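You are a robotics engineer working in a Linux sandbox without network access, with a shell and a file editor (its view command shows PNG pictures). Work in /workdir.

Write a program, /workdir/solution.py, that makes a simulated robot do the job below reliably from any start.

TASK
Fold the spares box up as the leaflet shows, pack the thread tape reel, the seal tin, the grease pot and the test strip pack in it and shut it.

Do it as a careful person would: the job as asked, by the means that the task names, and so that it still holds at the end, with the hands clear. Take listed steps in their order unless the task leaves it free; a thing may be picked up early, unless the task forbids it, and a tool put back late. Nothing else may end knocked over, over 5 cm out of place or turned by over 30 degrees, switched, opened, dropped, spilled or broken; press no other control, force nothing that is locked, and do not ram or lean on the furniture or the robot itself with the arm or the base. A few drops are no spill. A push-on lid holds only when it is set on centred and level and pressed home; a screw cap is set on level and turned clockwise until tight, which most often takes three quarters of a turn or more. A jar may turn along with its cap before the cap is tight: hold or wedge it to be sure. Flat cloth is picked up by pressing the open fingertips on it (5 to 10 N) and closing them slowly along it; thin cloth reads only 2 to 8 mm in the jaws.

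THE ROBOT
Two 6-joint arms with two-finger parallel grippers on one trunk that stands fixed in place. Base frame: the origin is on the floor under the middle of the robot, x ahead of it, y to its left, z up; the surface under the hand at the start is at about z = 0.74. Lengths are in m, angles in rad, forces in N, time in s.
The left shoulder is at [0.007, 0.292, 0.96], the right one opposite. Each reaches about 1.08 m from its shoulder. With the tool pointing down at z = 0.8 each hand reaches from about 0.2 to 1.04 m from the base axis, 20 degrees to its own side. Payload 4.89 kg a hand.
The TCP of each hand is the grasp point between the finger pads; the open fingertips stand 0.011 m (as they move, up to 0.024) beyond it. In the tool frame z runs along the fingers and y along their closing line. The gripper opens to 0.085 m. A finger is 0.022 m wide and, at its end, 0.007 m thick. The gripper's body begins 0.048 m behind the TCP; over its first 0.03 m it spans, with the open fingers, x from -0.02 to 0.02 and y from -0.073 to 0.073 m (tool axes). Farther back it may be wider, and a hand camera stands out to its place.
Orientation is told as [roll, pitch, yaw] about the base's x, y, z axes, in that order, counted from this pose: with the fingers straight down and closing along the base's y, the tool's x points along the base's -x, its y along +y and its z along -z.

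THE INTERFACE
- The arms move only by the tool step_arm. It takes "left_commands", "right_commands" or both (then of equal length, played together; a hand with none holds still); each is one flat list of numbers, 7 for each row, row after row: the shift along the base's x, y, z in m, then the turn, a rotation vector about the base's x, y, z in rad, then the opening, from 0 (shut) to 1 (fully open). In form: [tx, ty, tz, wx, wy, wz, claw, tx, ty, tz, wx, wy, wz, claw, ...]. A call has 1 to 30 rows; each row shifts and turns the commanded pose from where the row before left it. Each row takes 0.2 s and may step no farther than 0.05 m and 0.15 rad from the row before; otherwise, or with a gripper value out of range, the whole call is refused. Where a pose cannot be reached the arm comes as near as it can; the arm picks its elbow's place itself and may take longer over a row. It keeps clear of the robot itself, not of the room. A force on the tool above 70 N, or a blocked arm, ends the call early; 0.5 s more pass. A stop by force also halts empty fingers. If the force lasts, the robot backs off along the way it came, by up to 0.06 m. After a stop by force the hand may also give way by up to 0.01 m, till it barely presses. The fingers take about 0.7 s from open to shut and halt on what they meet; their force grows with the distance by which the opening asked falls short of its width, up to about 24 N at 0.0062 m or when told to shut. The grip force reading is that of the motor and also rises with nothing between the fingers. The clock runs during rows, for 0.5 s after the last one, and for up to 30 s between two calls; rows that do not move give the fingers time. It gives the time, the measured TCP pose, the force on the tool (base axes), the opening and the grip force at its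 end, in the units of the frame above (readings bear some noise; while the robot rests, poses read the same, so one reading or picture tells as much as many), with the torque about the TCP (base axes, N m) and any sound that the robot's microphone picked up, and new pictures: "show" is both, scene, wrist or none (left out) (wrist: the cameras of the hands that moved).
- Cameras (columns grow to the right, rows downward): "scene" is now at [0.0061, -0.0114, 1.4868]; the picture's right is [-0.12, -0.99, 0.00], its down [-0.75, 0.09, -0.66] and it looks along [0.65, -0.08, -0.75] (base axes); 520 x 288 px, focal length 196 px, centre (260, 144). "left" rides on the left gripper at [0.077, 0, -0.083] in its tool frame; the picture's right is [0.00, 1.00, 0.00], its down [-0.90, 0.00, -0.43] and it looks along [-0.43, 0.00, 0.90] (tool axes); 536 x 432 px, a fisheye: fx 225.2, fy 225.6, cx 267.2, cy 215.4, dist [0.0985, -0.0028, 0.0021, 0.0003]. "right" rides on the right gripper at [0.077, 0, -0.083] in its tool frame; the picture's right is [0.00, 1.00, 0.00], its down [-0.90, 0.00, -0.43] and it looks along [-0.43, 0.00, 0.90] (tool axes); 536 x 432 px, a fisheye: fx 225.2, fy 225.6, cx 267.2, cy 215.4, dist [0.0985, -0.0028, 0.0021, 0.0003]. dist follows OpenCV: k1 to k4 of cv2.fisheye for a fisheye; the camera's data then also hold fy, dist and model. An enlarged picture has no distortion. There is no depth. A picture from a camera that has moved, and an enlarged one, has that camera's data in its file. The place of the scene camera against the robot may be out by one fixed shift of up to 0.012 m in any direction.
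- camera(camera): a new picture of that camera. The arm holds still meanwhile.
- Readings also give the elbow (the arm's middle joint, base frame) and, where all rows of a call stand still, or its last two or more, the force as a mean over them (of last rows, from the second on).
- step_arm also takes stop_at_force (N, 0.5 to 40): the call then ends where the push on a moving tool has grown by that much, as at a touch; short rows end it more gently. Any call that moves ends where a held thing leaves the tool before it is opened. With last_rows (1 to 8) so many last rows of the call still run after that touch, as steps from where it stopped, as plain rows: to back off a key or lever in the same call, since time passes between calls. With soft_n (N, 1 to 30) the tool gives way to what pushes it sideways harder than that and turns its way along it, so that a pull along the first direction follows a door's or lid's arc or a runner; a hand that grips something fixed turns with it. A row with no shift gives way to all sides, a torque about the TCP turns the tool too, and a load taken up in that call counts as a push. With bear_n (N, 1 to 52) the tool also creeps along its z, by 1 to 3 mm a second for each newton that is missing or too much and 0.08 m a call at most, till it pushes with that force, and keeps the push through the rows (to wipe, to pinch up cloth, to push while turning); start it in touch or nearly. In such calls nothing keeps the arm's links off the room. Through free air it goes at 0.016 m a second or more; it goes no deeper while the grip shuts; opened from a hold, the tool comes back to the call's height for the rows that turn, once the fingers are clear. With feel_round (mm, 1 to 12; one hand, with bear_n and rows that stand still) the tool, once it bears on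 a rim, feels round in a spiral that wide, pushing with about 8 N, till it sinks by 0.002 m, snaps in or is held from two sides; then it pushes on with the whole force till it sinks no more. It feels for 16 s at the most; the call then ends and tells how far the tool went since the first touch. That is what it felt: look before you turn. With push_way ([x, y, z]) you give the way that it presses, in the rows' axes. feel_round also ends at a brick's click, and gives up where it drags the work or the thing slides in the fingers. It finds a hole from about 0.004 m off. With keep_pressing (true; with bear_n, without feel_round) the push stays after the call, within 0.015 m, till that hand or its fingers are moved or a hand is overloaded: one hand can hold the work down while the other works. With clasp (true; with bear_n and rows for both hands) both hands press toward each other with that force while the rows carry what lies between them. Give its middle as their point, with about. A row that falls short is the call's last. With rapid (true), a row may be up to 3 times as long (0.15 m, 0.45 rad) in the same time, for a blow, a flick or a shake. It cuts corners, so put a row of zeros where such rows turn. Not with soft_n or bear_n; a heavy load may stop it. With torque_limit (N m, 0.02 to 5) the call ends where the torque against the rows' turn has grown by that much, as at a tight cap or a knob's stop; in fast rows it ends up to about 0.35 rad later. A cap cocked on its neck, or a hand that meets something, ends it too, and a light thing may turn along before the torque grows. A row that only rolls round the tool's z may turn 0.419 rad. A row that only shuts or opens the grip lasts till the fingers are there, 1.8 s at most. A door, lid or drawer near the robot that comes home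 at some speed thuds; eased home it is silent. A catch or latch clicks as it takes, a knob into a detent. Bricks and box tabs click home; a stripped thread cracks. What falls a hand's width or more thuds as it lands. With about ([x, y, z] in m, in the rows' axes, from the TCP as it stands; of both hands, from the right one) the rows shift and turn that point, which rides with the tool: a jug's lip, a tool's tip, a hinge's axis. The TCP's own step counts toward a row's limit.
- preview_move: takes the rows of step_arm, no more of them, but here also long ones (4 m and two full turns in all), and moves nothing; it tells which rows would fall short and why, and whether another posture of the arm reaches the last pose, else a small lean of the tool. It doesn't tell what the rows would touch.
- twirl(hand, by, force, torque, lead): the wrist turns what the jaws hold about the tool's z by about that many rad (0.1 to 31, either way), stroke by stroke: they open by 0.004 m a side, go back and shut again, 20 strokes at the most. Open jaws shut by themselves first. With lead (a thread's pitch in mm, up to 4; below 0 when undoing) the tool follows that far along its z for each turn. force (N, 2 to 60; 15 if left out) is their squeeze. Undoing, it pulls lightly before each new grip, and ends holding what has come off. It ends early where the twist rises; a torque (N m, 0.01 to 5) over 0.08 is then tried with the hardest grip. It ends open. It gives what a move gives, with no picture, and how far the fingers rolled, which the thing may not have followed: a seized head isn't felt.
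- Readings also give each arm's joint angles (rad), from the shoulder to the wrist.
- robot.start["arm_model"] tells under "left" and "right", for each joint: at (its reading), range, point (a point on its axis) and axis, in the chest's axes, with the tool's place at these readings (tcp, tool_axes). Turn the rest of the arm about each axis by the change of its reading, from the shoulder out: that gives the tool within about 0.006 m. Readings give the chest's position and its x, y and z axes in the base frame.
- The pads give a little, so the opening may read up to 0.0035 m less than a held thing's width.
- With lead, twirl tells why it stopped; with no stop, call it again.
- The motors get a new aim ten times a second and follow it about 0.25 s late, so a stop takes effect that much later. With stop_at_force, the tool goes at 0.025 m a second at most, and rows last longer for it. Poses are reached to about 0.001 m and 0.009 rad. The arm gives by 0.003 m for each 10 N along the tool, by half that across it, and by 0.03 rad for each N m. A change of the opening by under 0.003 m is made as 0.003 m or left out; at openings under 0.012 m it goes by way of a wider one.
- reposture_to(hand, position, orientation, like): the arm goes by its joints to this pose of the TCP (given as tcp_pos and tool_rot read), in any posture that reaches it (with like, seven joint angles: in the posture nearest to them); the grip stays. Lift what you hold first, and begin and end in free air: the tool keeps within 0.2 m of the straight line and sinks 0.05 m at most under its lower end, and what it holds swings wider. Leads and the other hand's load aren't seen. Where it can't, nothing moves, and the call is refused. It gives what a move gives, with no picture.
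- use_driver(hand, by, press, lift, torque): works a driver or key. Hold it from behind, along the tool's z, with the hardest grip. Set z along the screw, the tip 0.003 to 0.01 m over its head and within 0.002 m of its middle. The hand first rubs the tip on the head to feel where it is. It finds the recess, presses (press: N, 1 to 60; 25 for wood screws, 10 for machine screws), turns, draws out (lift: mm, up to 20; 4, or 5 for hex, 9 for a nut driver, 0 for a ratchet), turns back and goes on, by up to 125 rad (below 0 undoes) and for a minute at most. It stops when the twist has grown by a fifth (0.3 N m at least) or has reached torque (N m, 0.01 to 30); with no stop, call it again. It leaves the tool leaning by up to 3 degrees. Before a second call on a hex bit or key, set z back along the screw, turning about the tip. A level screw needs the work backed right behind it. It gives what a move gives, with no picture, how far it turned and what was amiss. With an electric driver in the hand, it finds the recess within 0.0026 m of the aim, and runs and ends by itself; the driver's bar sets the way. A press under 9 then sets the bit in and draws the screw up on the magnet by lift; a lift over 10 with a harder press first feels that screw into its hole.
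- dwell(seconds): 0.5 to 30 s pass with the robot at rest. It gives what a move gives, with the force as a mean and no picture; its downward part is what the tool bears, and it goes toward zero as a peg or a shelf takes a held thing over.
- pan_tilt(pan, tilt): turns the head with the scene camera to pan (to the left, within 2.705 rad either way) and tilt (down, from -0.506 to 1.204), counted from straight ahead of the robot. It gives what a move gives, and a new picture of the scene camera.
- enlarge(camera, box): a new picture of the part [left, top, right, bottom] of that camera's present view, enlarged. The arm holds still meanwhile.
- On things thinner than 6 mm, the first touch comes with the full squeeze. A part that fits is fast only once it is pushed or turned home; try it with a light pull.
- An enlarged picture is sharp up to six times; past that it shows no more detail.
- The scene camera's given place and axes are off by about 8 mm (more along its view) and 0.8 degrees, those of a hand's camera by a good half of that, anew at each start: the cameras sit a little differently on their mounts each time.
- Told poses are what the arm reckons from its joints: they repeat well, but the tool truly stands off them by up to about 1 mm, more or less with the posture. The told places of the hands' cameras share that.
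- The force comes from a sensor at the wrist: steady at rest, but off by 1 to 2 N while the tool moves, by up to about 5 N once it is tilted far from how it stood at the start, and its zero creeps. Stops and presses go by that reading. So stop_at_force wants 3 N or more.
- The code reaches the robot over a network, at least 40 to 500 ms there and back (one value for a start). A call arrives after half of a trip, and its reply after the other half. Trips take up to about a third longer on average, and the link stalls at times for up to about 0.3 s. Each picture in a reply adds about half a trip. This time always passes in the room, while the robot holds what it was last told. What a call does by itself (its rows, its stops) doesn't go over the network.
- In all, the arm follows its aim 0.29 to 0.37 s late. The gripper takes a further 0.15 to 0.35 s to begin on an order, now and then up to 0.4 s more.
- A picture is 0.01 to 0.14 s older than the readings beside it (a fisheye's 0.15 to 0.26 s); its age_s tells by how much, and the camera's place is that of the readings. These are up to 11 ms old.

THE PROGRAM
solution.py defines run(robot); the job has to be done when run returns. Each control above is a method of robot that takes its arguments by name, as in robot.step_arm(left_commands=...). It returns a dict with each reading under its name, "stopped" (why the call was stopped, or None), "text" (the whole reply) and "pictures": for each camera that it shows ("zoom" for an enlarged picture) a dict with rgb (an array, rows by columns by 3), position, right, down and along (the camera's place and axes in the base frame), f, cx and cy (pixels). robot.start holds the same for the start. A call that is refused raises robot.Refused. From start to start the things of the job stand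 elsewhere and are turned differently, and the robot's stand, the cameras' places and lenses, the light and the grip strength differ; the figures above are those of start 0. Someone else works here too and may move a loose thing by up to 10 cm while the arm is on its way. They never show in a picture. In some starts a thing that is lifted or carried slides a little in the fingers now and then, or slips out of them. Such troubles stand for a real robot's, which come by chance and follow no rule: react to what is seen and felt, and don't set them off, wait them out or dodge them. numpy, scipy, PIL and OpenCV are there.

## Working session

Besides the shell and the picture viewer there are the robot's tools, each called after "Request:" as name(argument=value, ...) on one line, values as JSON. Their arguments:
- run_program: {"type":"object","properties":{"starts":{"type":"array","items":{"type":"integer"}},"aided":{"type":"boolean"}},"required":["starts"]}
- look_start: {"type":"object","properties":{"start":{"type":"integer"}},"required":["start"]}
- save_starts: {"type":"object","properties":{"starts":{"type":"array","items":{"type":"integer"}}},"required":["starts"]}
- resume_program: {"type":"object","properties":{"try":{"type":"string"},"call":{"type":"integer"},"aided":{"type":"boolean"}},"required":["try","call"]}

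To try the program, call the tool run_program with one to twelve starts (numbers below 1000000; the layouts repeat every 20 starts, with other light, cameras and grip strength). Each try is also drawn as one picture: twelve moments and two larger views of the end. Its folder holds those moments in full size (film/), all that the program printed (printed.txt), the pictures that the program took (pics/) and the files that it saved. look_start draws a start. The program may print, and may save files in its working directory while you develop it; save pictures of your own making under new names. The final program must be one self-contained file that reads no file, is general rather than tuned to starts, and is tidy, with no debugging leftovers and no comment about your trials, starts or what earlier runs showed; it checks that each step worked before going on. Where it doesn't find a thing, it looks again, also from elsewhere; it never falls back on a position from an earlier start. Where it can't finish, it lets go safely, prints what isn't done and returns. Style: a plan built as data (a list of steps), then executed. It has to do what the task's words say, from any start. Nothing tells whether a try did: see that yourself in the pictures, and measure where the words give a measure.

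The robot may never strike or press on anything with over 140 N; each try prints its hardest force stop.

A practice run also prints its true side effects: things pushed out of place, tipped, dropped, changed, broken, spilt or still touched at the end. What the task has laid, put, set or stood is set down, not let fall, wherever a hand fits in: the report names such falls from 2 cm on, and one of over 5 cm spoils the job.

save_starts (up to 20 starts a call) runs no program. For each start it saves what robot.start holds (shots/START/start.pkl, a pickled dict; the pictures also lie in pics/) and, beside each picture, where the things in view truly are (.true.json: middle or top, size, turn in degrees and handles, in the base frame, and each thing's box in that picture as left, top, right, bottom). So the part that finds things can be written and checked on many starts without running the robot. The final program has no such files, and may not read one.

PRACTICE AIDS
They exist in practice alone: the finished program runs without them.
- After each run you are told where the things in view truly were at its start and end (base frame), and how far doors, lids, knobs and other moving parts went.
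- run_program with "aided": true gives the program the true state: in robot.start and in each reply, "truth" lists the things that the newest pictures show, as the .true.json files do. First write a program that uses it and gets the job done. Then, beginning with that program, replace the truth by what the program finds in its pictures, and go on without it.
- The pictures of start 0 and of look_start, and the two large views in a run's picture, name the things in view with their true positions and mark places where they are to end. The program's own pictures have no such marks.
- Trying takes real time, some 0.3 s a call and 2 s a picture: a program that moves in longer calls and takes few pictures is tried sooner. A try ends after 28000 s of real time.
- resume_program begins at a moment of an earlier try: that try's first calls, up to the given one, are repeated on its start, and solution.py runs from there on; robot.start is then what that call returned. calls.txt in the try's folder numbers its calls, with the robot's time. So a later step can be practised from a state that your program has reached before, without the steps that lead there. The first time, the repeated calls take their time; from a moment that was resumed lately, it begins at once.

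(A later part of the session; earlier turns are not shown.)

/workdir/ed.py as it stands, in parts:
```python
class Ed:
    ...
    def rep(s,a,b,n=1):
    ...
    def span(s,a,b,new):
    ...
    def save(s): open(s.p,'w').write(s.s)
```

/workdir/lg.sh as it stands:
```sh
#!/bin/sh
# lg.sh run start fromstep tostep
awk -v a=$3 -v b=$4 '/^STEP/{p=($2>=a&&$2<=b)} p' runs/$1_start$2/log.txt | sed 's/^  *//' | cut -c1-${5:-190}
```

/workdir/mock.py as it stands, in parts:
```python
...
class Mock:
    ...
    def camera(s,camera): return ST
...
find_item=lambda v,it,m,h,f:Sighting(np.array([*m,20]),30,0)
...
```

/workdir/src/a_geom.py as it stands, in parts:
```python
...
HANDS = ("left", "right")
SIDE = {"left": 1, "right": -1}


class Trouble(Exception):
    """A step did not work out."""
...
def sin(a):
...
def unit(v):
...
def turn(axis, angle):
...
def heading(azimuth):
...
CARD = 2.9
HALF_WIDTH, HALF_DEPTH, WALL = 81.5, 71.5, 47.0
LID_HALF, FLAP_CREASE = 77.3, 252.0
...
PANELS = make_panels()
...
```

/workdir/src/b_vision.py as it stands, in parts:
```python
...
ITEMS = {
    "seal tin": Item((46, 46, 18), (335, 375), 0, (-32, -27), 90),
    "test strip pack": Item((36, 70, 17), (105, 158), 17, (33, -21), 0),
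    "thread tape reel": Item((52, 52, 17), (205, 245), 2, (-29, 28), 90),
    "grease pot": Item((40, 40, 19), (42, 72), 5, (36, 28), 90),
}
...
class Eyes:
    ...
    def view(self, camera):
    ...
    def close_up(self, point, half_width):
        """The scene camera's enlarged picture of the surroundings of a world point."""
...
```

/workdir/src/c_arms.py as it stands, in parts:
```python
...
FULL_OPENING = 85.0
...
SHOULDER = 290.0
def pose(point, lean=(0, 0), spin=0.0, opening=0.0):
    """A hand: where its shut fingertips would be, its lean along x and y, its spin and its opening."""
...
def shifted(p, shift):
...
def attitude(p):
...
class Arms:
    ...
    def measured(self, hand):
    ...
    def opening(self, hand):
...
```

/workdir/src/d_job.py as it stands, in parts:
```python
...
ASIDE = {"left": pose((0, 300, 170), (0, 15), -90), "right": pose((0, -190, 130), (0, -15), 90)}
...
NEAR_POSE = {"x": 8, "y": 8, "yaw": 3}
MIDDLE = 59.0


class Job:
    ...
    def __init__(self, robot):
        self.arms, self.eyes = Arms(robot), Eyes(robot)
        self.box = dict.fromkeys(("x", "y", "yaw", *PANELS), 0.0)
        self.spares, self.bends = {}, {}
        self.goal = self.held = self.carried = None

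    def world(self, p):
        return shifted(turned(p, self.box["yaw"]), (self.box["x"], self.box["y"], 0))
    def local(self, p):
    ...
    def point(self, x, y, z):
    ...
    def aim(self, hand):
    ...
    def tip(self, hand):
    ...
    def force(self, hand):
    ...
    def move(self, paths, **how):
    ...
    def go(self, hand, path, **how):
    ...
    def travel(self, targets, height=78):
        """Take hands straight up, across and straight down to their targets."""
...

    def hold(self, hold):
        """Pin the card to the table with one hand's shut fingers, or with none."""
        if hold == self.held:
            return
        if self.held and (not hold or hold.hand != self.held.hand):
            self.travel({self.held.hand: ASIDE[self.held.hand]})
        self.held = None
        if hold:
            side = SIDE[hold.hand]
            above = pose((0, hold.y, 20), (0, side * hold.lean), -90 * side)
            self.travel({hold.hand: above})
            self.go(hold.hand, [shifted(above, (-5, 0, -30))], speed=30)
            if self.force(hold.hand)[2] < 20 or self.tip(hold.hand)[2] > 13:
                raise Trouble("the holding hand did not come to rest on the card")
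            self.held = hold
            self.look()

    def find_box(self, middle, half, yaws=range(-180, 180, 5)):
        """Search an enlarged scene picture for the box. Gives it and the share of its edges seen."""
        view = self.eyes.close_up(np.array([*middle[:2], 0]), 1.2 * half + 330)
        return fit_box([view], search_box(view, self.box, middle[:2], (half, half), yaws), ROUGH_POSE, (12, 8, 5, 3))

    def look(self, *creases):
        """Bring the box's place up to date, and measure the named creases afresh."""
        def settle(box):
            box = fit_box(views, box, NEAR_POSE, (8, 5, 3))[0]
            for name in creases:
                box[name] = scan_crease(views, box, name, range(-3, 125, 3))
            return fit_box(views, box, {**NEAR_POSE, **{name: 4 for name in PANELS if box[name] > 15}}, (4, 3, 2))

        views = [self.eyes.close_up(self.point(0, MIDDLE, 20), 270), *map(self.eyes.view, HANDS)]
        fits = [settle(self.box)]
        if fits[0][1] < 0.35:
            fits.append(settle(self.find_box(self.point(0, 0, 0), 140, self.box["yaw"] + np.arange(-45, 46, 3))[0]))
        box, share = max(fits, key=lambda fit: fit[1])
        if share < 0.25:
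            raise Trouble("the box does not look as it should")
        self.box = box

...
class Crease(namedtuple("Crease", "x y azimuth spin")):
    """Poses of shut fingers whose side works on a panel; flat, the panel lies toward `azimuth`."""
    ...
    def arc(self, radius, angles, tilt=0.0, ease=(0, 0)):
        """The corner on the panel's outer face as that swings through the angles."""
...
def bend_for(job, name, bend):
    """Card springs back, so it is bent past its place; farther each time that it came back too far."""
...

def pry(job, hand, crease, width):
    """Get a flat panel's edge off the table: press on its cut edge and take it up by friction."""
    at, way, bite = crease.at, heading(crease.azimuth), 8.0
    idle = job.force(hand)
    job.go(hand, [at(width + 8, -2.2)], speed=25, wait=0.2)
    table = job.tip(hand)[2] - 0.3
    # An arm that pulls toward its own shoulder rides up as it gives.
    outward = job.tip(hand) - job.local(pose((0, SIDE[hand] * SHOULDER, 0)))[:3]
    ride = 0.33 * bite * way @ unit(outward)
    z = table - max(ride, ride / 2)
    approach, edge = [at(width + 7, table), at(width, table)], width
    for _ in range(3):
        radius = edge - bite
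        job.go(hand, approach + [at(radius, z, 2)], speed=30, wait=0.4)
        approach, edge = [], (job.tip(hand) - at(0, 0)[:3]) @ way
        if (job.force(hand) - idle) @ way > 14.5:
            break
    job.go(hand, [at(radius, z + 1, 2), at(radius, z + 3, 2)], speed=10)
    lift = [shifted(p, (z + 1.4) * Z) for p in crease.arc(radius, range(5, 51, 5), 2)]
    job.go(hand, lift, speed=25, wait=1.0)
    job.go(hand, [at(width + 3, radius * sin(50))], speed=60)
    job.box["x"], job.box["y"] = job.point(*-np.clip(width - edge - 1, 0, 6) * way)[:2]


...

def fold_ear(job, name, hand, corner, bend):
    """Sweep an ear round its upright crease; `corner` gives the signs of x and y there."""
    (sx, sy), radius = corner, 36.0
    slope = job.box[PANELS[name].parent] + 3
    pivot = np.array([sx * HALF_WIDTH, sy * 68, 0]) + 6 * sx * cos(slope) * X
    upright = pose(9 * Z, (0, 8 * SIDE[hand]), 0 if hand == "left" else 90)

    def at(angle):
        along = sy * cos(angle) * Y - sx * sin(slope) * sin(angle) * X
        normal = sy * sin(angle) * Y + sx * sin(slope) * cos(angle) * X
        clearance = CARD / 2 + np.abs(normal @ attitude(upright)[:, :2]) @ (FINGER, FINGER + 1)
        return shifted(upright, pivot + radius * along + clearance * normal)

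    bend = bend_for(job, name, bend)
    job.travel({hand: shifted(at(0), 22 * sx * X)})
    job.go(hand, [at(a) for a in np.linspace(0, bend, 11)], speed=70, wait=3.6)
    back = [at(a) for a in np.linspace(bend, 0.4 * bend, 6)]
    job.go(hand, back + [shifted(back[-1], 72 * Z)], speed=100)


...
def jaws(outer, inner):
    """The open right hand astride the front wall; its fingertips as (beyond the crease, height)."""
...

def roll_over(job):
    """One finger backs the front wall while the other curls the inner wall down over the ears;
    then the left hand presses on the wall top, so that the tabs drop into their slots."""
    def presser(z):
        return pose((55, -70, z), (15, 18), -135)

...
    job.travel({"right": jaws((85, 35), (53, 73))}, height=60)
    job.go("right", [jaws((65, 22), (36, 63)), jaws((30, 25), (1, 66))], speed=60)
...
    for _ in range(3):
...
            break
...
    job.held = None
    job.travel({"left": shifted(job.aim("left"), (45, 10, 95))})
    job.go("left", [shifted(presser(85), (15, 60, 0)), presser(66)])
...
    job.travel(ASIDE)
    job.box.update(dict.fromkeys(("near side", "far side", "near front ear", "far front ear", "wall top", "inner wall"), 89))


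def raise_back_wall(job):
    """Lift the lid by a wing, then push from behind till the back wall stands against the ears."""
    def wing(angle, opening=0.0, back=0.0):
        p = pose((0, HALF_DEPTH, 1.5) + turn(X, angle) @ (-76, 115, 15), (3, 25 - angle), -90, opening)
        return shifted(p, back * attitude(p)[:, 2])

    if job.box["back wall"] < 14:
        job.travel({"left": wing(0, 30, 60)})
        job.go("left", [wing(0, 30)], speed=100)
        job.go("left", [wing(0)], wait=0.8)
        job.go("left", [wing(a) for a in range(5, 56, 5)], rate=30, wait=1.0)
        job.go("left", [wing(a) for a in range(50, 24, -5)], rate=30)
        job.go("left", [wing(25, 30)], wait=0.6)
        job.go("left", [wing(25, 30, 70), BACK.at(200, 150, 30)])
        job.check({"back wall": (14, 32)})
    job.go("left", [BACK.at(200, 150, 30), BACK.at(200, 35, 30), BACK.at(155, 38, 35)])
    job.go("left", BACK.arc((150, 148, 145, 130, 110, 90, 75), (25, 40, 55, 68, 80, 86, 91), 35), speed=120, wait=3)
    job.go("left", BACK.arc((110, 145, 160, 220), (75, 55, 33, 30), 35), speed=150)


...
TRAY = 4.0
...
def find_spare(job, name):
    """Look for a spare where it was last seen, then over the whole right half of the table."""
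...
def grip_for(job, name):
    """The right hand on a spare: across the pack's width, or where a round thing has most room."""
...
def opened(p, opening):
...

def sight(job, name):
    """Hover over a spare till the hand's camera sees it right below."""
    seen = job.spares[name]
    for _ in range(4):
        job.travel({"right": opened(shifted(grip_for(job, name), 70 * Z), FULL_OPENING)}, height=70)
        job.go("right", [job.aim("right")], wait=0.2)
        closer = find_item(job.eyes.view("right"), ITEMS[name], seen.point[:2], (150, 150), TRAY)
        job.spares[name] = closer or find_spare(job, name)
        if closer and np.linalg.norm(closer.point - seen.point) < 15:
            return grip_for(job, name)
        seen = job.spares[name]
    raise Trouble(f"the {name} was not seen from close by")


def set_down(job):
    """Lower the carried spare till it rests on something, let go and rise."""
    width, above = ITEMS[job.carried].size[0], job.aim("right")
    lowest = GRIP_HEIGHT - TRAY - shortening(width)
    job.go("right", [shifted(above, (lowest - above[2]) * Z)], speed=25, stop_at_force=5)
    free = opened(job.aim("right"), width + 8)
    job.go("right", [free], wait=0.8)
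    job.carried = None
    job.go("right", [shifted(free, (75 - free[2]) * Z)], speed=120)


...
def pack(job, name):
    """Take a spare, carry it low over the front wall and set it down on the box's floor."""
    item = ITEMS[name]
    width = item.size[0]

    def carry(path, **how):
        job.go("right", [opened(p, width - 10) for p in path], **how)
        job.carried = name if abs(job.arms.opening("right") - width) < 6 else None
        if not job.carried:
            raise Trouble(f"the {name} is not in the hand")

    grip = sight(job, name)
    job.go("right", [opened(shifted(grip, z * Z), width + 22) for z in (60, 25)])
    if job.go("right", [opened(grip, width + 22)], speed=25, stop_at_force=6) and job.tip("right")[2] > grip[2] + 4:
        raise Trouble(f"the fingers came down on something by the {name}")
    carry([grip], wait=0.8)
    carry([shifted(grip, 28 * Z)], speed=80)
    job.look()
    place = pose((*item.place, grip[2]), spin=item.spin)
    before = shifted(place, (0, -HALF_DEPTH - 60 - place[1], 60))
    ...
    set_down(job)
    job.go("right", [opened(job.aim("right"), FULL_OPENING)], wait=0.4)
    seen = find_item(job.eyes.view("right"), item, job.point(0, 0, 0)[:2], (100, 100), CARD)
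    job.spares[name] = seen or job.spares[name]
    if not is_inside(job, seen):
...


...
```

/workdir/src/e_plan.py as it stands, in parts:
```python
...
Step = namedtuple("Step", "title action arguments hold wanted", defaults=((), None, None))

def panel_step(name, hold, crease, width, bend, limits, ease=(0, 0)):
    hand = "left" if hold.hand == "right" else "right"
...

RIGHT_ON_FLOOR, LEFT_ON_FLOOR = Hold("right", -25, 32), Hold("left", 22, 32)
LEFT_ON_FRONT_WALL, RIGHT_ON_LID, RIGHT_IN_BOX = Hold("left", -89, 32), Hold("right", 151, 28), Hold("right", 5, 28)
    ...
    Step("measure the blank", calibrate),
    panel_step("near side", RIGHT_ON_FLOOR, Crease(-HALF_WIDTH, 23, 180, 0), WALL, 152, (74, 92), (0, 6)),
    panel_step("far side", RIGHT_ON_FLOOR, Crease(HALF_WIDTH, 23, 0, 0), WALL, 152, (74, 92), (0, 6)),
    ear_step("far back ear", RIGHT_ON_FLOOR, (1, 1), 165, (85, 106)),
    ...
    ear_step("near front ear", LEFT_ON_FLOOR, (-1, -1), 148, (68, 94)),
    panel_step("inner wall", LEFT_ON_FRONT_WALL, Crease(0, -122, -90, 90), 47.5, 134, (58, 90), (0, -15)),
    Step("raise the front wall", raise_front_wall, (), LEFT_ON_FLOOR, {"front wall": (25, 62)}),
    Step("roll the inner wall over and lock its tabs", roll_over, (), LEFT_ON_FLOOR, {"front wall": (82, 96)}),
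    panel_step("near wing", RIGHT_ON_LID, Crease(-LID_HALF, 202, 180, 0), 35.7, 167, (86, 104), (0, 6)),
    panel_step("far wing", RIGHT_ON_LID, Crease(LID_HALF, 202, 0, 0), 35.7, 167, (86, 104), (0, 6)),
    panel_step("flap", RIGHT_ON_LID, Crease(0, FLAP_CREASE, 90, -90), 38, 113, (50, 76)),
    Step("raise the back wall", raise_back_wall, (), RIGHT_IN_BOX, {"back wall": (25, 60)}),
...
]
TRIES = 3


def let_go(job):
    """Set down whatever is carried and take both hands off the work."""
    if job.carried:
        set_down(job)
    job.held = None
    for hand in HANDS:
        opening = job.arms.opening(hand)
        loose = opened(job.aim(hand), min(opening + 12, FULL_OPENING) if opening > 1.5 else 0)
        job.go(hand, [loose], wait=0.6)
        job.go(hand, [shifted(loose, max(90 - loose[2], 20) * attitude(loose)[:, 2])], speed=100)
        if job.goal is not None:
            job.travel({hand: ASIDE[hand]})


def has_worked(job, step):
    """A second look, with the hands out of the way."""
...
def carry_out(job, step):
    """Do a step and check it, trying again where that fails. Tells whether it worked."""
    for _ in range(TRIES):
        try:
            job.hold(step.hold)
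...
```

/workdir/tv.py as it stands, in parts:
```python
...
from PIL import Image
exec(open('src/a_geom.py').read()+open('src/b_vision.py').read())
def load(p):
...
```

```bash
cd /workdir; python3 - <<'E'
from ed import Ed
e=Ed('src/d_job.py')
e.span('def roll_over(job):','def raise_back_wall','''def roll_over(job):
    """One finger backs the front wall while the other curls the inner wall down over the ears;
    then the left hand presses on the wall top, so that the tabs drop into their slots."""
    def presser(z):
        return pose((55, -70, z), (15, 18), -135)

    job.arms.clicks = 0
    job.travel({"right": jaws((85, 35), (53, 73))}, height=60)
    job.go("right", [jaws((65, 22), (36, 63)), jaws((30, 25), (1, 66))], speed=60)
    job.go("right", [jaws((5, 33), (-24, 72)), jaws((3, 31), (-29, 61)), jaws((1, 30), (-31, 52)),
                     jaws((0, 27), (-31, 41)), jaws((0, 22), (-29, 29)), jaws((0, 16), (-27, 19))], speed=25, rate=20)
    for _ in range(3):
        # The jaws rise as they shut, which lifts the tabs over the floor.
        job.go("right", [jaws((1, 9), (-25, 9))], speed=15, rate=20, wait=0.4)
        for z, inner in ((12, -19), (15, -14), (19, -7)):
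            job.go("right", [jaws((1, z), (inner, z))], speed=10)
        job.go("right", [jaws((1, 15), (-7, 15))], speed=10)
        if job.arms.opening("right") < 13:
            break
        job.go("right", [jaws((3, 15), (-27, 15))], wait=0.6)
    job.held = None
    job.travel({"left": shifted(job.aim("left"), (45, 10, 95))})
    job.go("left", [shifted(presser(85), (15, 60, 0)), presser(66)])
    job.go("left", [presser(36)], speed=25, wait=0.2)
    job.go("right", [jaws((10, 15), (-24, 15))], wait=1.0)
    job.go("right", [jaws((10, 62), (-24, 62))], speed=80)
    job.move({"left": [presser(85), shifted(presser(110), 150 * Y)], "right": [jaws((70, 90), (36, 90))]})
    job.travel(ASIDE)
    job.box.update(dict.fromkeys(("near side", "far side", "near front ear", "far front ear", "wall top", "inner wall"), 89))


''').save()
E
cat ed.py; grep -n "def raise_back_wall" -B3 -A2 src/d_job.py; ./lg.sh 042 5 3 3; for s in 0 14 17; do echo == $s; ./lg.sh 042 $s 3 4;  ./lg.sh 042 $s 12 14; done; cat runs/043_start5/printed.txt
```

```text
class Ed:
    def __init__(s,p): s.p=p; s.s=open(p).read()
    def rep(s,a,b,n=1):
        assert s.s.count(a)>=1 and (n==0 or s.s.count(a)==n),(s.s.count(a),a[:60]); s.s=s.s.replace(a,b); return s
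    def span(s,a,b,new):
        i=s.s.index(a); j=s.s.index(b,i+1) if b else len(s.s); s.s=s.s[:i]+new+s.s[j:]; return s
    def save(s): open(s.p,'w').write(s.s)
293-    job.box.update(dict.fromkeys(("near side", "far side", "near front ear", "far front ear", "wall top", "inner wall"), 89))
294-
295-
296:def raise_back_wall(job):
297-    """Lift the lid by a wing, then push from behind till the back wall stands against the ears."""
298-    def wing(angle, opening=0.0, back=0.0):
STEP 3 fold the near side #29 t32
#31 R[-3.0,-25.2,8.0] F[0,0,38] o0
look[0.83, 0.86] #34 at 678 -6 -1 err -0.2 -1.1 0.4
#37 L[-148.4,23.5,-0.6] F[-1,1,4] o0
#38 L[-137.7,23.9,-0.2] F[-15,2,3] o0
#39 L[-137.5,24.1,1.2] F[-14,2,0] o0
look[0.33, 0.54] #47 at 680 -7 -2 err -1.3 -0.6 0.8
#51 R[-2.7,-25.4,8.1] F[1,-2,38] o0
look[0.6, 0.74] #56 at 677 -13 -2 err -0.7 -1.2 0.5 LS~-3
#58 R[-2.6,-25.1,8.3] F[0,0,38] o0
look[0.7, 0.72] #61 at 677 -13 -2 err -0.2 -0.8 0.6 LS=0
#65 L[-137.1,23.9,-0.3] F[-15,3,0] o0
#66 L[-136.7,24.1,2.1] F[-15,3,-1] o0
look[0.33, 0.53] #74 at 679 -14 -3 err -0.7 -0.8 0.6
#78 R[-2.7,-25.3,8.2] F[1,-3,37] o0
look[0.6, 0.76] #83 at 676 -20 -3 err -0.4 -0.8 0.3 LS~-3
#85 R[-2.4,-25.5,8.1] F[-2,-2,36] o0
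look[0.68, 0.7] #88 at 676 -20 -3 err 0.0 -0.5 0.4 LS=0
#92 L[-136.8,23.4,0.2] F[-15,3,0] o0
#93 L[-136.4,23.1,3.0] F[-12,2,-1] o0
look[0.32, 0.55] #101 at 679 -20 -4 err -0.9 -1.1 0.4
#105 R[-3.1,-25.7,8.1] F[2,-2,38] o0
look[0.6, 0.76] #110 at 676 -26 -4 err -0.5 -1.0 0.2 LS~-3
== 0
STEP 3 fold the near side #22 t21
#24 R[-1.8,-23.8,7.7] F[0,0,34] o0
look[0.85, 0.85] #27 at 624 97 1 err -0.1 -1.2 0.0
#30 L[-147.9,23.2,0.3] F[-3,1,7] o0
#31 L[-136.4,24.3,0.3] F[-14,2,1] o0
#32 L[-134.9,24.4,0.4] F[-17,4,4] o0
#33 L[-134.5,24.6,2.3] F[-15,1,-1] o0
#34 L[-121.2,24.3,33.4] F[-15,5,10] o0
#37 L[-64.5,22.8,22.2] F[-6,-1,8] o0
look[0.53, 0.52] #41 at 628 96 0 err -0.6 -0.8 -0.3 LS=83 LFE=-8(0) LBE=-8(0)
STEP 4 fold the far side #41 t56
#44 L[147.2,22.9,0.4] F[-1,0,4] o0
#45 L[137.2,23.7,1.0] F[14,2,2] o0
#46 L[136.9,23.7,2.5] F[15,3,-1] o0
#47 L[123.5,23.8,33.6] F[10,3,5] o0
#50 L[65.1,21.9,24.3] F[3,-1,8] o0
look[0.68, 0.73] #54 at 625 96 1 err -0.8 -0.8 -0.3 RS=82 LFE=-8(0) LBE=-8(0)
STEP 12 fold the near wing #130 t224
#132 R[-2.0,150.8,7.0] F[1,-2,30] o0
look[0.58, 0.61] #135 at 622 98 0 err -0.3 -0.1 0.6 FW~86 WT~89
#138 L[-132.3,202.1,0.2] F[-4,1,11] o0
#139 L[-123.5,203.0,0.4] F[-21,4,8] o0
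#140 L[-122.1,203.6,0.6] F[-17,5,0] o0
#141 L[-113.5,203.7,23.8] F[-19,4,8] o0
#144 L[-62.5,202.0,8.7] F[0,-1,4] o0
look[0.55, 0.64] #148 at 622 97 -1 err -1.6 0.1 0.1 FW~83 WT~86 LW=96
STEP 13 fold the far wing #148 t257
#151 L[132.1,201.6,0.3] F[-2,-2,8] o0
#152 L[122.8,204.5,0.3] F[19,4,4] o0
#153 L[122.6,204.5,0.3] F[19,6,1] o0
#154 L[114.0,204.8,23.9] F[16,6,7] o0
#157 L[62.8,202.3,9.4] F[1,0,4] o0
look[0.65, 0.68] #161 at 620 98 1 err -0.0 -1.1 -0.1 FW~86 RW=95
STEP 14 fold the flap #161 t282
#164 L[0.1,310.0,0.2] F[-3,1,10] o0
#165 L[0.4,301.7,0.4] F[0,23,5] o0
#166 L[0.7,300.8,1.1] F[0,21,0] o0
#167 L[0.9,286.3,23.6] F[0,6,3] o0
#170 L[-0.6,254.6,26.7] F[1,4,0] o0
look[0.48, 0.48] #174 at 621 97 1 err -0.1 -0.4 -0.2 FL=63
== 14
STEP 3 fold the near side #29 t28
#31 R[-2.0,-25.0,8.4] F[-2,-4,40] o0
look[0.81, 0.82] #34 at 552 87 1 err -0.3 0.8 -0.6
#37 L[-148.0,22.5,0.0] F[0,1,5] o0
#38 L[-137.4,24.0,0.1] F[-13,1,1] o0
#39 L[-136.3,24.5,0.0] F[-16,5,5] o0
#40 L[-136.3,24.8,1.6] F[-16,4,0] o0
#41 L[-122.7,24.3,33.6] F[-15,6,10] o0
#44 L[-64.7,21.5,22.2] F[-5,0,8] o0
look[0.45, 0.46] #48 at 555 87 -1 err -0.4 0.1 0.2 LS=84 LFE=-8(0) LBE=-8(0)
STEP 4 fold the far side #48 t64
#51 L[147.3,21.7,0.3] F[0,1,3] o0
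#52 L[137.6,22.8,0.6] F[17,1,2] o0
#53 L[137.3,22.9,2.0] F[17,2,-1] o0
#54 L[123.5,23.2,33.5] F[12,3,6] o0
#57 L[65.1,21.3,23.8] F[4,0,9] o0
look[0.61, 0.66] #61 at 553 87 0 err 0.2 0.7 -0.2 RS=82 LFE=-8(0) LBE=-8(0)
STEP 12 fold the near wing #136 t233
#138 R[-1.8,150.4,7.5] F[0,-3,34] o0
look[0.5, 0.53] #141 at 551 90 -1 err 0.5 0.6 0.2 LFE~86 RFE~84 FW~86 WT~89
#144 L[-132.1,201.1,-0.2] F[-1,1,6] o0
#145 L[-124.0,202.0,0.0] F[-20,4,5] o0
#146 L[-123.1,202.5,1.0] F[-18,3,0] o0
#147 L[-113.7,202.4,25.2] F[-20,3,10] o0
#150 L[-62.4,201.0,9.9] F[1,0,5] o0
look[0.52, 0.56] #154 at 551 89 -2 err -0.3 1.4 -0.4 LW=95
STEP 13 fold the far wing #154 t267
#157 L[132.3,201.6,0.0] F[-1,1,5] o0
#158 L[121.8,202.5,0.3] F[17,2,4] o0
#159 L[121.3,202.6,1.1] F[16,3,-1] o0
#160 L[113.2,202.8,23.9] F[17,5,6] o0
#163 L[63.0,200.8,10.4] F[1,0,4] o0
look[0.61, 0.65] #167 at 549 90 -1 err 0.6 0.5 -0.3 RW=93
STEP 14 fold the flap #167 t293
#170 L[-1.0,307.0,0.1] F[-1,0,7] o0
#171 L[-0.7,299.5,0.2] F[-1,23,3] o0
#172 L[-0.7,298.8,1.9] F[1,21,0] o0
#173 L[-0.5,283.4,24.5] F[1,6,4] o0
#176 L[-0.6,252.1,27.7] F[0,3,-1] o0
look[0.43, 0.43] #180 at 549 88 -1 err 0.8 2.0 -0.2 FL=64
== 17
STEP 3 fold the near side #22 t22
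#24 R[-2.5,-25.1,7.8] F[0,3,38] o0
look[0.81, 0.83] #27 at 697 28 4 err 0.4 -1.7 -0.0
#30 L[-147.0,21.6,-0.5] F[0,1,5] o0
#31 L[-137.4,22.2,-0.3] F[-15,3,4] o0
#32 L[-135.9,22.5,-0.2] F[-20,4,5] o0
#33 L[-135.6,23.0,0.6] F[-17,3,0] o0
#34 L[-121.8,22.9,33.1] F[-16,5,10] o0
#37 L[-63.8,20.8,21.8] F[-6,-1,8] o0
look[0.56, 0.57] #41 at 701 27 3 err -0.4 -2.5 -0.5 LS=84 LFE=-9(0) LBE=-9(0)
STEP 4 fold the far side #41 t60
#44 L[147.5,21.3,-0.6] F[-2,0,4] o0
#45 L[136.7,22.6,-0.4] F[12,1,2] o0
#46 L[135.4,23.5,-0.3] F[18,3,1] o0
#47 L[135.1,23.6,1.4] F[17,2,0] o0
#48 L[122.4,23.2,32.3] F[13,3,8] o0
#51 L[65.2,21.4,23.9] F[5,-1,7] o0
look[0.6, 0.65] #55 at 697 26 4 err 0.5 -1.0 -0.1 RS=82 LFE=-9(0) LBE=-9(0)
F15 t2 v3 s0 r38.4 f15.5 z-0.6: | z0.6 edge0.7 f14.9 fz-0.6 | z2.4 edge2.8 f14.1 fz-0.8 | z4.1 edge4.5 f13.7 fz-1.1 | z6.0 edge6.7 f11.2 fz-1.6 rest 0.0
F15 t2 v20 s0 r38.4 f18.5 z-0.3: | z6.4 edge6.9 f15.9 fz-0.7 rest 0.1
F22 t2 v20 s0 r34.0 f22.7 z-0.3: | z6.0 edge6.2 f16.0 fz-0.7 rest 0.1
F15 t8 v20 s0 r8.3 f3.0 z2.1: | z8.3 edge-0.0 f0.1 fz-0.6 rest -0.0
F15 t-3 v20 s0 r38.4 f18.5 z0.5: | z6.6 edge6.1 f16.8 fz-0.1 rest 0.1
F15 t2 v20 s-20 r7.9 f2.7 z2.0: | z8.3 edge-0.0 f0.6 fz-0.6 rest -0.0
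F15 t2 v20 s-45 r9.1 f2.9 z2.0: | z8.8 edge-0.0 f0.5 fz-0.7 rest -0.0
F15 t20 v20 s0 r6.0 f2.9 z2.2: | z8.9 edge-0.0 f0.6 fz-0.2 rest -0.0
F15 t2 v20 s-90 r8.3 f2.9 z2.5: | z9.6 edge-0.0 f0.4 fz-0.3 rest -0.0
done 184
```

```bash
cd /workdir && cat mock.py && python3 - <<'E'
from ed import Ed
e=Ed('src/d_job.py')
e.span('    def hold(self, hold):','    def find_box','''    def hold(self, hold):
        """Pin the card to the table with one hand's shut fingers, or with none."""
        if hold == self.held:
            return
        if self.held and (not hold or hold.hand != self.held.hand):
            self.travel({self.held.hand: ASIDE[self.held.hand]})
        self.held = None
        if not hold:
            return
        hand, side = hold.hand, SIDE[hold.hand]
        above = pose((0, hold.y, 20), (0, side * hold.lean), -90 * side)
        self.travel({hand: shifted(above, 58 * Z)})
        self.look()
        self.travel({hand: above})
        self.go(hand, [shifted(above, (-5, 0, -28))], speed=30)
        if self.force(hand)[2] < 18 or self.tip(hand)[2] > 13:
            raise Trouble("the holding hand did not come to rest on the card")
        more = np.clip((HOLDING_FORCE - self.force(hand)[2]) / 2.1, 0, 9)
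        self.go(hand, [shifted(self.aim(hand), more * np.array([-0.25, 0, -1]))], speed=30)
        self.held = hold
        self.look()
        if np.linalg.norm(self.tip(hand)[:2] - above[:2]) > 12:
            raise Trouble("the box has moved from under the holding hand")

''')
e.rep('MIDDLE = 59.0\n','MIDDLE = 59.0\nHOLDING_FORCE = 45.0\n')
e.rep('''        self.goal = self.held = self.carried = None
''','''        self.goal = self.held = self.carried = None
        self.attempt = 0
''')
e.rep('''        if fits[0][1] < 0.35:
            fits.append(settle(self.find_box(self.point(0, 0, 0), 140, self.box["yaw"] + np.arange(-45, 46, 3))[0]))
''','''        for enough, reach, swing in ((0.35, 140, 45), (0.25, 240, 180)):
            if max(fit[1] for fit in fits) < enough:
                yaws = self.box["yaw"] + np.arange(-swing, swing, 3)
                fits.append(settle(self.find_box(self.point(0, 0, 0), reach, yaws)[0]))
''')
e.span('def pry(job','def fold_ear','''def pry(job, hand, crease, width, push):
    """Get a flat panel's edge off the table: press on its cut edge and take it up by friction."""
    def bitten(bite, z):
        # An arm that pulls toward its own shoulder rides up as it gives.
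        return at(width - bite, table + z - max(ride * bite, ride * bite / 2), 2)

    def pressure():
        return (job.force(hand) - idle) @ way

    at, way, bite = crease.at, heading(crease.azimuth), 7.0
    job.travel({hand: at(width + 8, 20)})
    job.go(hand, [at(width + 8, 8)], wait=0.4)
    idle = job.force(hand)
    job.go(hand, [at(width + 8, -2.2)], speed=25, wait=0.2)
    table = job.tip(hand)[2] - 0.3
    ride = 0.33 * way @ unit(job.tip(hand) - job.local(pose((0, SIDE[hand] * SHOULDER, 0)))[:3])
    job.go(hand, [at(width + 7, table), at(width, table), bitten(bite, 0)], speed=30, wait=0.4)
    for z in (0, 3):
        bite += np.clip((push - pressure()) / 2.2, 0, 6)
        job.go(hand, [bitten(bite, 0), bitten(bite, z)], speed=15, wait=0.4)
    if pressure() < 8:
        raise Trouble("the fingers did not meet the card's edge")
    bite += np.clip((push - pressure()) / 2, 0, 3)
    angles = np.arange(5, 51, 5)
    radii = width - bite * np.interp(angles, (25, 50), (1, 0.7))
    job.go(hand, [shifted(p, bitten(bite, 1.8)[2] * Z) for p in crease.arc(radii, angles, 2)], speed=25, wait=1.0)
    lifted = pressure() > 2.5
    job.go(hand, [at(width + 3, radii[-1] * sin(50))], speed=60)
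    if not lifted:
        raise Trouble("the card's edge slipped off the fingers")


def fold_panel(job, name, hand, crease, width, push, bend, ease):
    """Raise a panel off the table, bend it over and wait for the crease to set."""
    at, radius = crease.at, 0.73 * width
    if job.box[name] < 10:
        # Pushed in line with the holding hand, the blank does not turn.
        in_line = crease._replace(y=max(job.held.y, min(y for x, y in PANELS[name].outline if abs(x) > 110) + 12)) if crease.x else crease
        pry(job, hand, in_line, width, push + 2 * job.attempt)
        job.go(hand, [at(width + 8, 0.5 * width)], speed=100)
    else:
        job.travel({hand: at(width + 8, 20)})
    bend = bend_for(job, name, bend)
    under = [at(width + 6, 2), at(width - 4, 2), at(0.6 * width, 0.45 * width)]
    job.go(hand, under + crease.arc(radius, np.linspace(62, bend, 9), ease=ease), speed=60, wait=4.6)
    job.go(hand, crease.arc(radius, np.linspace(bend, 0.37 * bend, 6), ease=ease) + [at(width, 80, ease=ease)], speed=100)


''').save()
E
sed -n 1,200p arm.py | head -80
```

```text
exec(open('arm.py').read())
from collections import defaultdict
class Mock:
    class Refused(Exception): pass
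    start=ST
    def camera(s,camera): return ST
R=defaultdict(list); cur=[0]; T=[0]
def follow(s,paths,speed=200,rate=40,wait=0,**k):
    pairs=[s.aims]
    for i in range(max(map(len,paths.values()))): pairs+=between(pairs[-1],np.array([paths[h][:i+1][-1] if h in paths else s.aim(h) for h in HANDS]),speed,rate)
    last=None; T[0]+=len(pairs)*.2+wait+.6
    for p in pairs:
        if last is None or np.abs(p-last).max()>15 or p is pairs[-1]: R[cur[0]].append(gap(*p)); last=p
    s.aims=pairs[-1]; return False
Arms.follow=follow; Job.look=lambda s,*c:None; Job.tip=lambda s,h:s.aim(h)[:3]+[0,0,2]; Arms.opening=lambda s,h:s.aim(h)[6]+8
def force(s,h):
    force.k+=1; return np.array([0,0,40.])
force.k=0; Job.force=force
def pry(job,hand,crease,width): job.go(hand,[crease.at(width-8,0)]+crease.arc(width-8,(25,50),2))
find_item=lambda v,it,m,h,f:Sighting(np.array([*m,20]),30,0)
for b in [(510,125,5),(510,-30,-5),(700,125,5),(700,-30,-5),(700,125,-5)]:
    job=Job(Mock()); job.box.update(x=b[0],y=b[1],yaw=b[2]); job.goal=0; T[0]=0
    job.arms.aims=np.array([job.world(pose((0,59+120*s,130),(0,15*s),-110*s)) for s in (1,-1)]); gap(*job.arms.aims,True)
    job.spares={n:Sighting(np.array([b[0]+dx,b[1]+dy,20]),0,0) for n,dx,dy in zip(ITEMS,(-70,170,-70,170),(-330,-330,-480,-480))}
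    for i,step in enumerate(PLAN[3:],3):
        cur[0]=i; job.hold(step.hold); step.action(job,*step.arguments); step.wanted and job.check(step.wanted)
for i,G in R.items(): print(i,PLAN[i].title[:22],*[(round(float(m[0]),2),*m[1:]) for m in (min(g[k] for g in G) for k in range(4))])
print(T)
import glob,pickle,json,time,sys
exec(''.join(open(f).read() for f in sorted(glob.glob('src/*.py'))))
from scipy.spatial import cKDTree
ST=pickle.load(open('shots/9/start.pkl','rb')); AM=ST['arm_model']; IDX=[0,1,3,4,5,6]
def fk(h,q):
    m=AM[h]; R=np.eye(3); t=np.zeros(3); P=[];A=[]
    for k,i in enumerate(IDX):
        p=np.array(m['point'][i])*1000+[0,0,220]; a=np.array(m['axis'][i]); P.append(R@p+t); A.append(R@a)
        r=turn(a,np.degrees(q[k]-m['at'][i])); t=t+R@(p-r@p); R=R@r
    return R@(np.array(m['tcp'])*1000+[0,0,220])+t,R,np.array(P),np.array(A)
Q={h:np.array(AM[h]['at'])[IDX] for h in HANDS}
def ik(h,p,fresh=False):
    q=Q[h].copy(); Rt=attitude(p); T=p[:3]+TIP*Rt[:,2]
    if fresh: q=np.array(AM[h]['at'])[IDX]; q[5]+=np.radians(p[5])*AM[h]['axis'][6][2]
    for _ in range(40):
        x,R,P,A=fk(h,q); e=np.r_[(T-x)/300,cv2.Rodrigues(Rt@R.T)[0][:,0]]
        if np.abs(e).max()<1e-3: break
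        J=np.vstack([np.cross(A,x-P).T/300,A.T]); d=np.linalg.solve(J.T@J+1e-4*np.eye(6),J.T@e); q+=d*min(1,.3/np.abs(d).max())
    Q[h]=q; lim=np.array(AM[h]['range'])[IDX]; m=np.minimum(q-lim[:,0],lim[:,1]-q)
    return q,P,A,(-1 if np.abs(e).max()>2e-3 else m.min(),int(m.argmin()))
def body(h,p,fresh=False):
    q,P,A,m=ik(h,p,fresh); up=attitude(p)[:,2]; w3=P[5]+100*up; f=unit(w3-P[4]); n=unit(P[4]-P[3])
    C={'upper':(P[1],P[2]+131*n,56),'elbow':(P[2]-40*n,P[2]+140*n,58),'fore':(P[2],P[3],40),'w1':(P[3]-25*n,P[4],42),'w2':(P[4]-30*f,w3,44),'w3':(w3+30*up,w3-130*up,42)}
    S={k:(np.linspace(a,b,max(3,int(np.linalg.norm(b-a)/12))),r) for k,(a,b,r) in C.items()}; o=p[6]
    B={'finger':[(-11,11,13+o/2,0,38),(-14,14,28+o/2,38,50),(-17,17,44+o*.3,50,66),(-20,20,63+o*.12,66,100)],'palm':[(-37,37,38,90,160)],'block':[(-60,-35,20,110,150)],'cam':[(55,100,23,95,150)]}
    for k,bs in B.items(): S[k]=(p[:3]+np.concatenate([np.stack(np.meshgrid(-np.linspace(a,b,4),np.linspace(-y,y,7),np.linspace(z0,z1,4)),-1).reshape(-1,3) for a,b,y,z0,z1 in bs])@attitude(p).T,0)
    return S,m
def gap(l,r,fresh=False):
    (A,ml),(B,mr)=body('left',l,fresh),body('right',r,fresh); T={k:cKDTree(v[0]) for k,v in A.items()}
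    g=[(round(T[a].query(B[b][0])[0].min()-A[a][1]-B[b][1]),a,b) for a in A for b in B]
    arm=[x for x in g if A[x[1]][1] or B[x[2]][1]]
    return min(arm),min(x for x in g if x not in arm),ml,mr
def W(p,b): return shifted(turned(p,b[2]),(b[0],b[1],0))
```

```bash
cd /workdir && python3 - <<'E'
from ed import Ed
e=Ed('src/d_job.py')
e.span('def fold_panel','def fold_ear','''# How a flat panel of that `width` is folded: its edge is pried up with `push` N, `offset` along y
# from the crease's point, and it is bent to `bend` degrees with the hand leaning by `ease`.
Fold = namedtuple("Fold", "crease width push offset bend ease")


def fold_panel(job, name, hand, fold):
    """Raise a panel off the table, bend it over and wait for the crease to set."""
    crease, width, push, offset, bend, ease = fold
    at, radius = crease.at, 0.73 * width
    if job.box[name] < 10:
        pry(job, hand, crease._replace(y=crease.y + offset), width, push + 2 * job.attempt)
        job.box[name] = 22
        job.go(hand, [at(width + 12, 25)], speed=100)
        job.look()
    else:
        job.travel({hand: at(width + 12, 25)})
    bend = bend_for(job, name, bend)
    under = [at(width + 6, 2), at(width - 4, 2), at(0.6 * width, 0.45 * width)]
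    job.go(hand, under + crease.arc(radius, np.linspace(62, bend, 9), ease=ease), speed=60, wait=4.6)
    job.go(hand, crease.arc(radius, np.linspace(bend, 0.37 * bend, 6), ease=ease) + [at(width, 80, ease=ease)], speed=100)


''')
e.span('def sight(job','def set_down','''def spot(job, name, point, half, foot):
    """A spare near a point, by the right hand's camera or, where glare spoils that, by the scene camera."""
    sightings = [find_item(job.eyes.view("right"), ITEMS[name], point[:2], (half, half), foot)]
    if not sightings[0] or sightings[0].misfit > 0.15:
        sightings.append(find_item(job.eyes.close_up(point, 220), ITEMS[name], point[:2], (half, half), foot))
    return min(filter(None, sightings), key=lambda seen: seen.misfit, default=None)


def sight(job, name):
    """Hover over a spare till it is seen right below the hand."""
    for _ in range(4):
        expected = job.spares[name].point
        job.travel({"right": opened(shifted(grip_for(job, name), 70 * Z), FULL_OPENING)}, height=70)
        job.go("right", [job.aim("right")], wait=0.2)
        seen = spot(job, name, expected, 150, TRAY)
        job.spares[name] = seen or find_spare(job, name)
        if seen and np.linalg.norm(seen.point - expected) < 15:
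            return grip_for(job, name)
    raise Trouble(f"the {name} was not seen from close by")


''')
e.rep('''find_item(job.eyes.view("right"), item, job.point(0, 0, 0)[:2], (100, 100), CARD)''','''spot(job, name, job.point(0, 0, 0), 100, CARD)''').save()
e=Ed('src/e_plan.py')
e.span('def panel_step','RIGHT_ON_FLOOR, LEFT','''def panel_step(name, hold, fold, limits):
    return Step(f"fold the {name}", fold_panel, (name, OTHER[hold.hand], fold), hold, {name: limits})


def ear_step(name, hold, corner, bend, limits):
    return Step(f"fold the {name} in", fold_ear, (name, OTHER[hold.hand], corner, bend), hold, {name: limits})


''')
e.rep('Crease(-HALF_WIDTH, 23, 180, 0), WALL, 152, (74, 92), (0, 6))','Fold(Crease(-HALF_WIDTH, 23, 180, 0), WALL, 20, -45, 152, (0, 6)), (74, 92))')
e.rep('Crease(HALF_WIDTH, 23, 0, 0), WALL, 152, (74, 92), (0, 6))','Fold(Crease(HALF_WIDTH, 23, 0, 0), WALL, 20, -45, 152, (0, 6)), (74, 92))')
e.rep('Crease(0, -122, -90, 90), 47.5, 134, (58, 90), (0, -15))','Fold(Crease(0, -124, -90, 90), 45.5, 24, 0, 137, (0, -15)), (58, 90))')
e.rep('Crease(-LID_HALF, 202, 180, 0), 35.7, 167, (86, 104), (0, 6))','Fold(Crease(-LID_HALF, 202, 180, 0), 35.7, 21, -16, 167, (0, 6)), (86, 104))')
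e.rep('Crease(LID_HALF, 202, 0, 0), 35.7, 167, (86, 104), (0, 6))','Fold(Crease(LID_HALF, 202, 0, 0), 35.7, 21, -16, 167, (0, 6)), (86, 104))')
e.rep('Crease(0, FLAP_CREASE, 90, -90), 38, 113, (50, 76))','Fold(Crease(0, FLAP_CREASE, 90, -90), 38, 23, 0, 113, (0, 0)), (50, 76))')
e.rep('TRIES = 3','TRIES = 4')
e.span('def let_go','def has_worked','''def let_go(job):
    """Set down whatever is carried and take both hands off the work, the holding hand last."""
    if job.carried:
        set_down(job)
    last, job.held = job.held.hand if job.held else "left", None
    for hand in (OTHER[last], last):
        opening = job.arms.opening(hand)
        loose = opened(job.local(job.arms.measured(hand)), min(opening + 18, FULL_OPENING) if opening > 1.5 else 0)
        job.go(hand, [loose], speed=40, wait=0.8)
        job.go(hand, [shifted(loose, 6 * Z), shifted(loose, max(95 - loose[2], 20) * attitude(loose)[:, 2])], speed=100)
        if job.goal is not None:
            job.travel({hand: ASIDE[hand]})


''')
e.rep('''    for _ in range(TRIES):
''','''    for job.attempt in range(TRIES):
''').save()
Ed('src/a_geom.py').rep('SIDE = {"left": 1, "right": -1}\n','SIDE = {"left": 1, "right": -1}\nOTHER = {"left": "right", "right": "left"}\n').save()
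Ed('mock.py').rep('def pry(job,hand,crease,width): job.go(hand,','def pry(job,hand,crease,width,push): job.travel({hand:crease.at(width+8,20)}); job.go(hand,').rep('[0,0,40.]','[0,0,45.]').save()
E
python3 mock.py
```

```text
3 fold the near side (34.0, 'finger', 'w3') (9.0, 'finger', 'palm') (0.46, 2) (0.65, 2)
4 fold the far side (12.0, 'finger', 'w3') (2.0, 'finger', 'block') (-1.0, 2) (0.65, 2)
5 fold the far back ear  (52.0, 'finger', 'w3') (26.0, 'finger', 'palm') (0.53, 2) (0.65, 2)
6 fold the near back ear (48.0, 'finger', 'w3') (25.0, 'finger', 'block') (0.31, 2) (0.65, 2)
7 fold the far front ear (62.0, 'block', 'w3') (36.0, 'block', 'block') (0.52, 2) (0.63, 2)
8 fold the near front ea (59.0, 'block', 'w3') (33.0, 'block', 'block') (0.55, 2) (0.45, 2)
9 fold the inner wall (14.0, 'w3', 'block') (5.0, 'block', 'palm') (0.55, 2) (0.59, 2)
10 raise the front wall (83.0, 'w3', 'block') (61.0, 'block', 'block') (0.55, 2) (0.56, 2)
11 roll the inner wall ov (23.0, 'w2', 'w2') (6.0, 'finger', 'finger') (0.51, 2) (0.3, 2)
12 fold the near wing (31.0, 'finger', 'w3') (7.0, 'finger', 'palm') (0.2, 2) (0.65, 2)
13 fold the far wing (16.0, 'finger', 'w3') (5.0, 'finger', 'block') (0.27, 2) (0.74, 1)
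14 fold the flap (68.0, 'block', 'w3') (46.0, 'block', 'block') (0.48, 2) (0.74, 1)
15 raise the back wall (61.0, 'block', 'w3') (44.0, 'block', 'block') (0.32, 2) (0.73, 2)
16 pack the seal tin (250.0, 'finger', 'w3') (230.0, 'finger', 'block') (0.59, 2) (0.38, 2)
17 pack the test strip pa (244.0, 'finger', 'w3') (213.0, 'finger', 'finger') (0.59, 2) (0.75, 2)
18 pack the thread tape r (195.0, 'finger', 'w3') (175.0, 'finger', 'block') (0.59, 2) (0.38, 2)
19 pack the grease pot (196.0, 'finger', 'w3') (175.0, 'finger', 'block') (0.59, 2) (0.53, 2)
20 shut the lid (87.0, 'block', 'w3') (69.0, 'block', 'block') (0.52, 2) (0.53, 2)
[409.80000000000007]
```

```bash
cd /workdir && python3 - <<'E'
from ed import Ed
Ed('src/e_plan.py').rep('Crease(HALF_WIDTH, 23, 0, 0), WALL, 20, -45','Crease(HALF_WIDTH, 23, 0, 0), WALL, 20, -15').save()
E
python3 mock.py | head -2; python3 mk.py dbg
```

```text
3 fold the near side (34.0, 'finger', 'w3') (9.0, 'finger', 'palm') (0.46, 2) (0.65, 2)
4 fold the far side (25.0, 'finger', 'w3') (9.0, 'finger', 'block') (0.24, 2) (0.65, 2)
1135 lines
```

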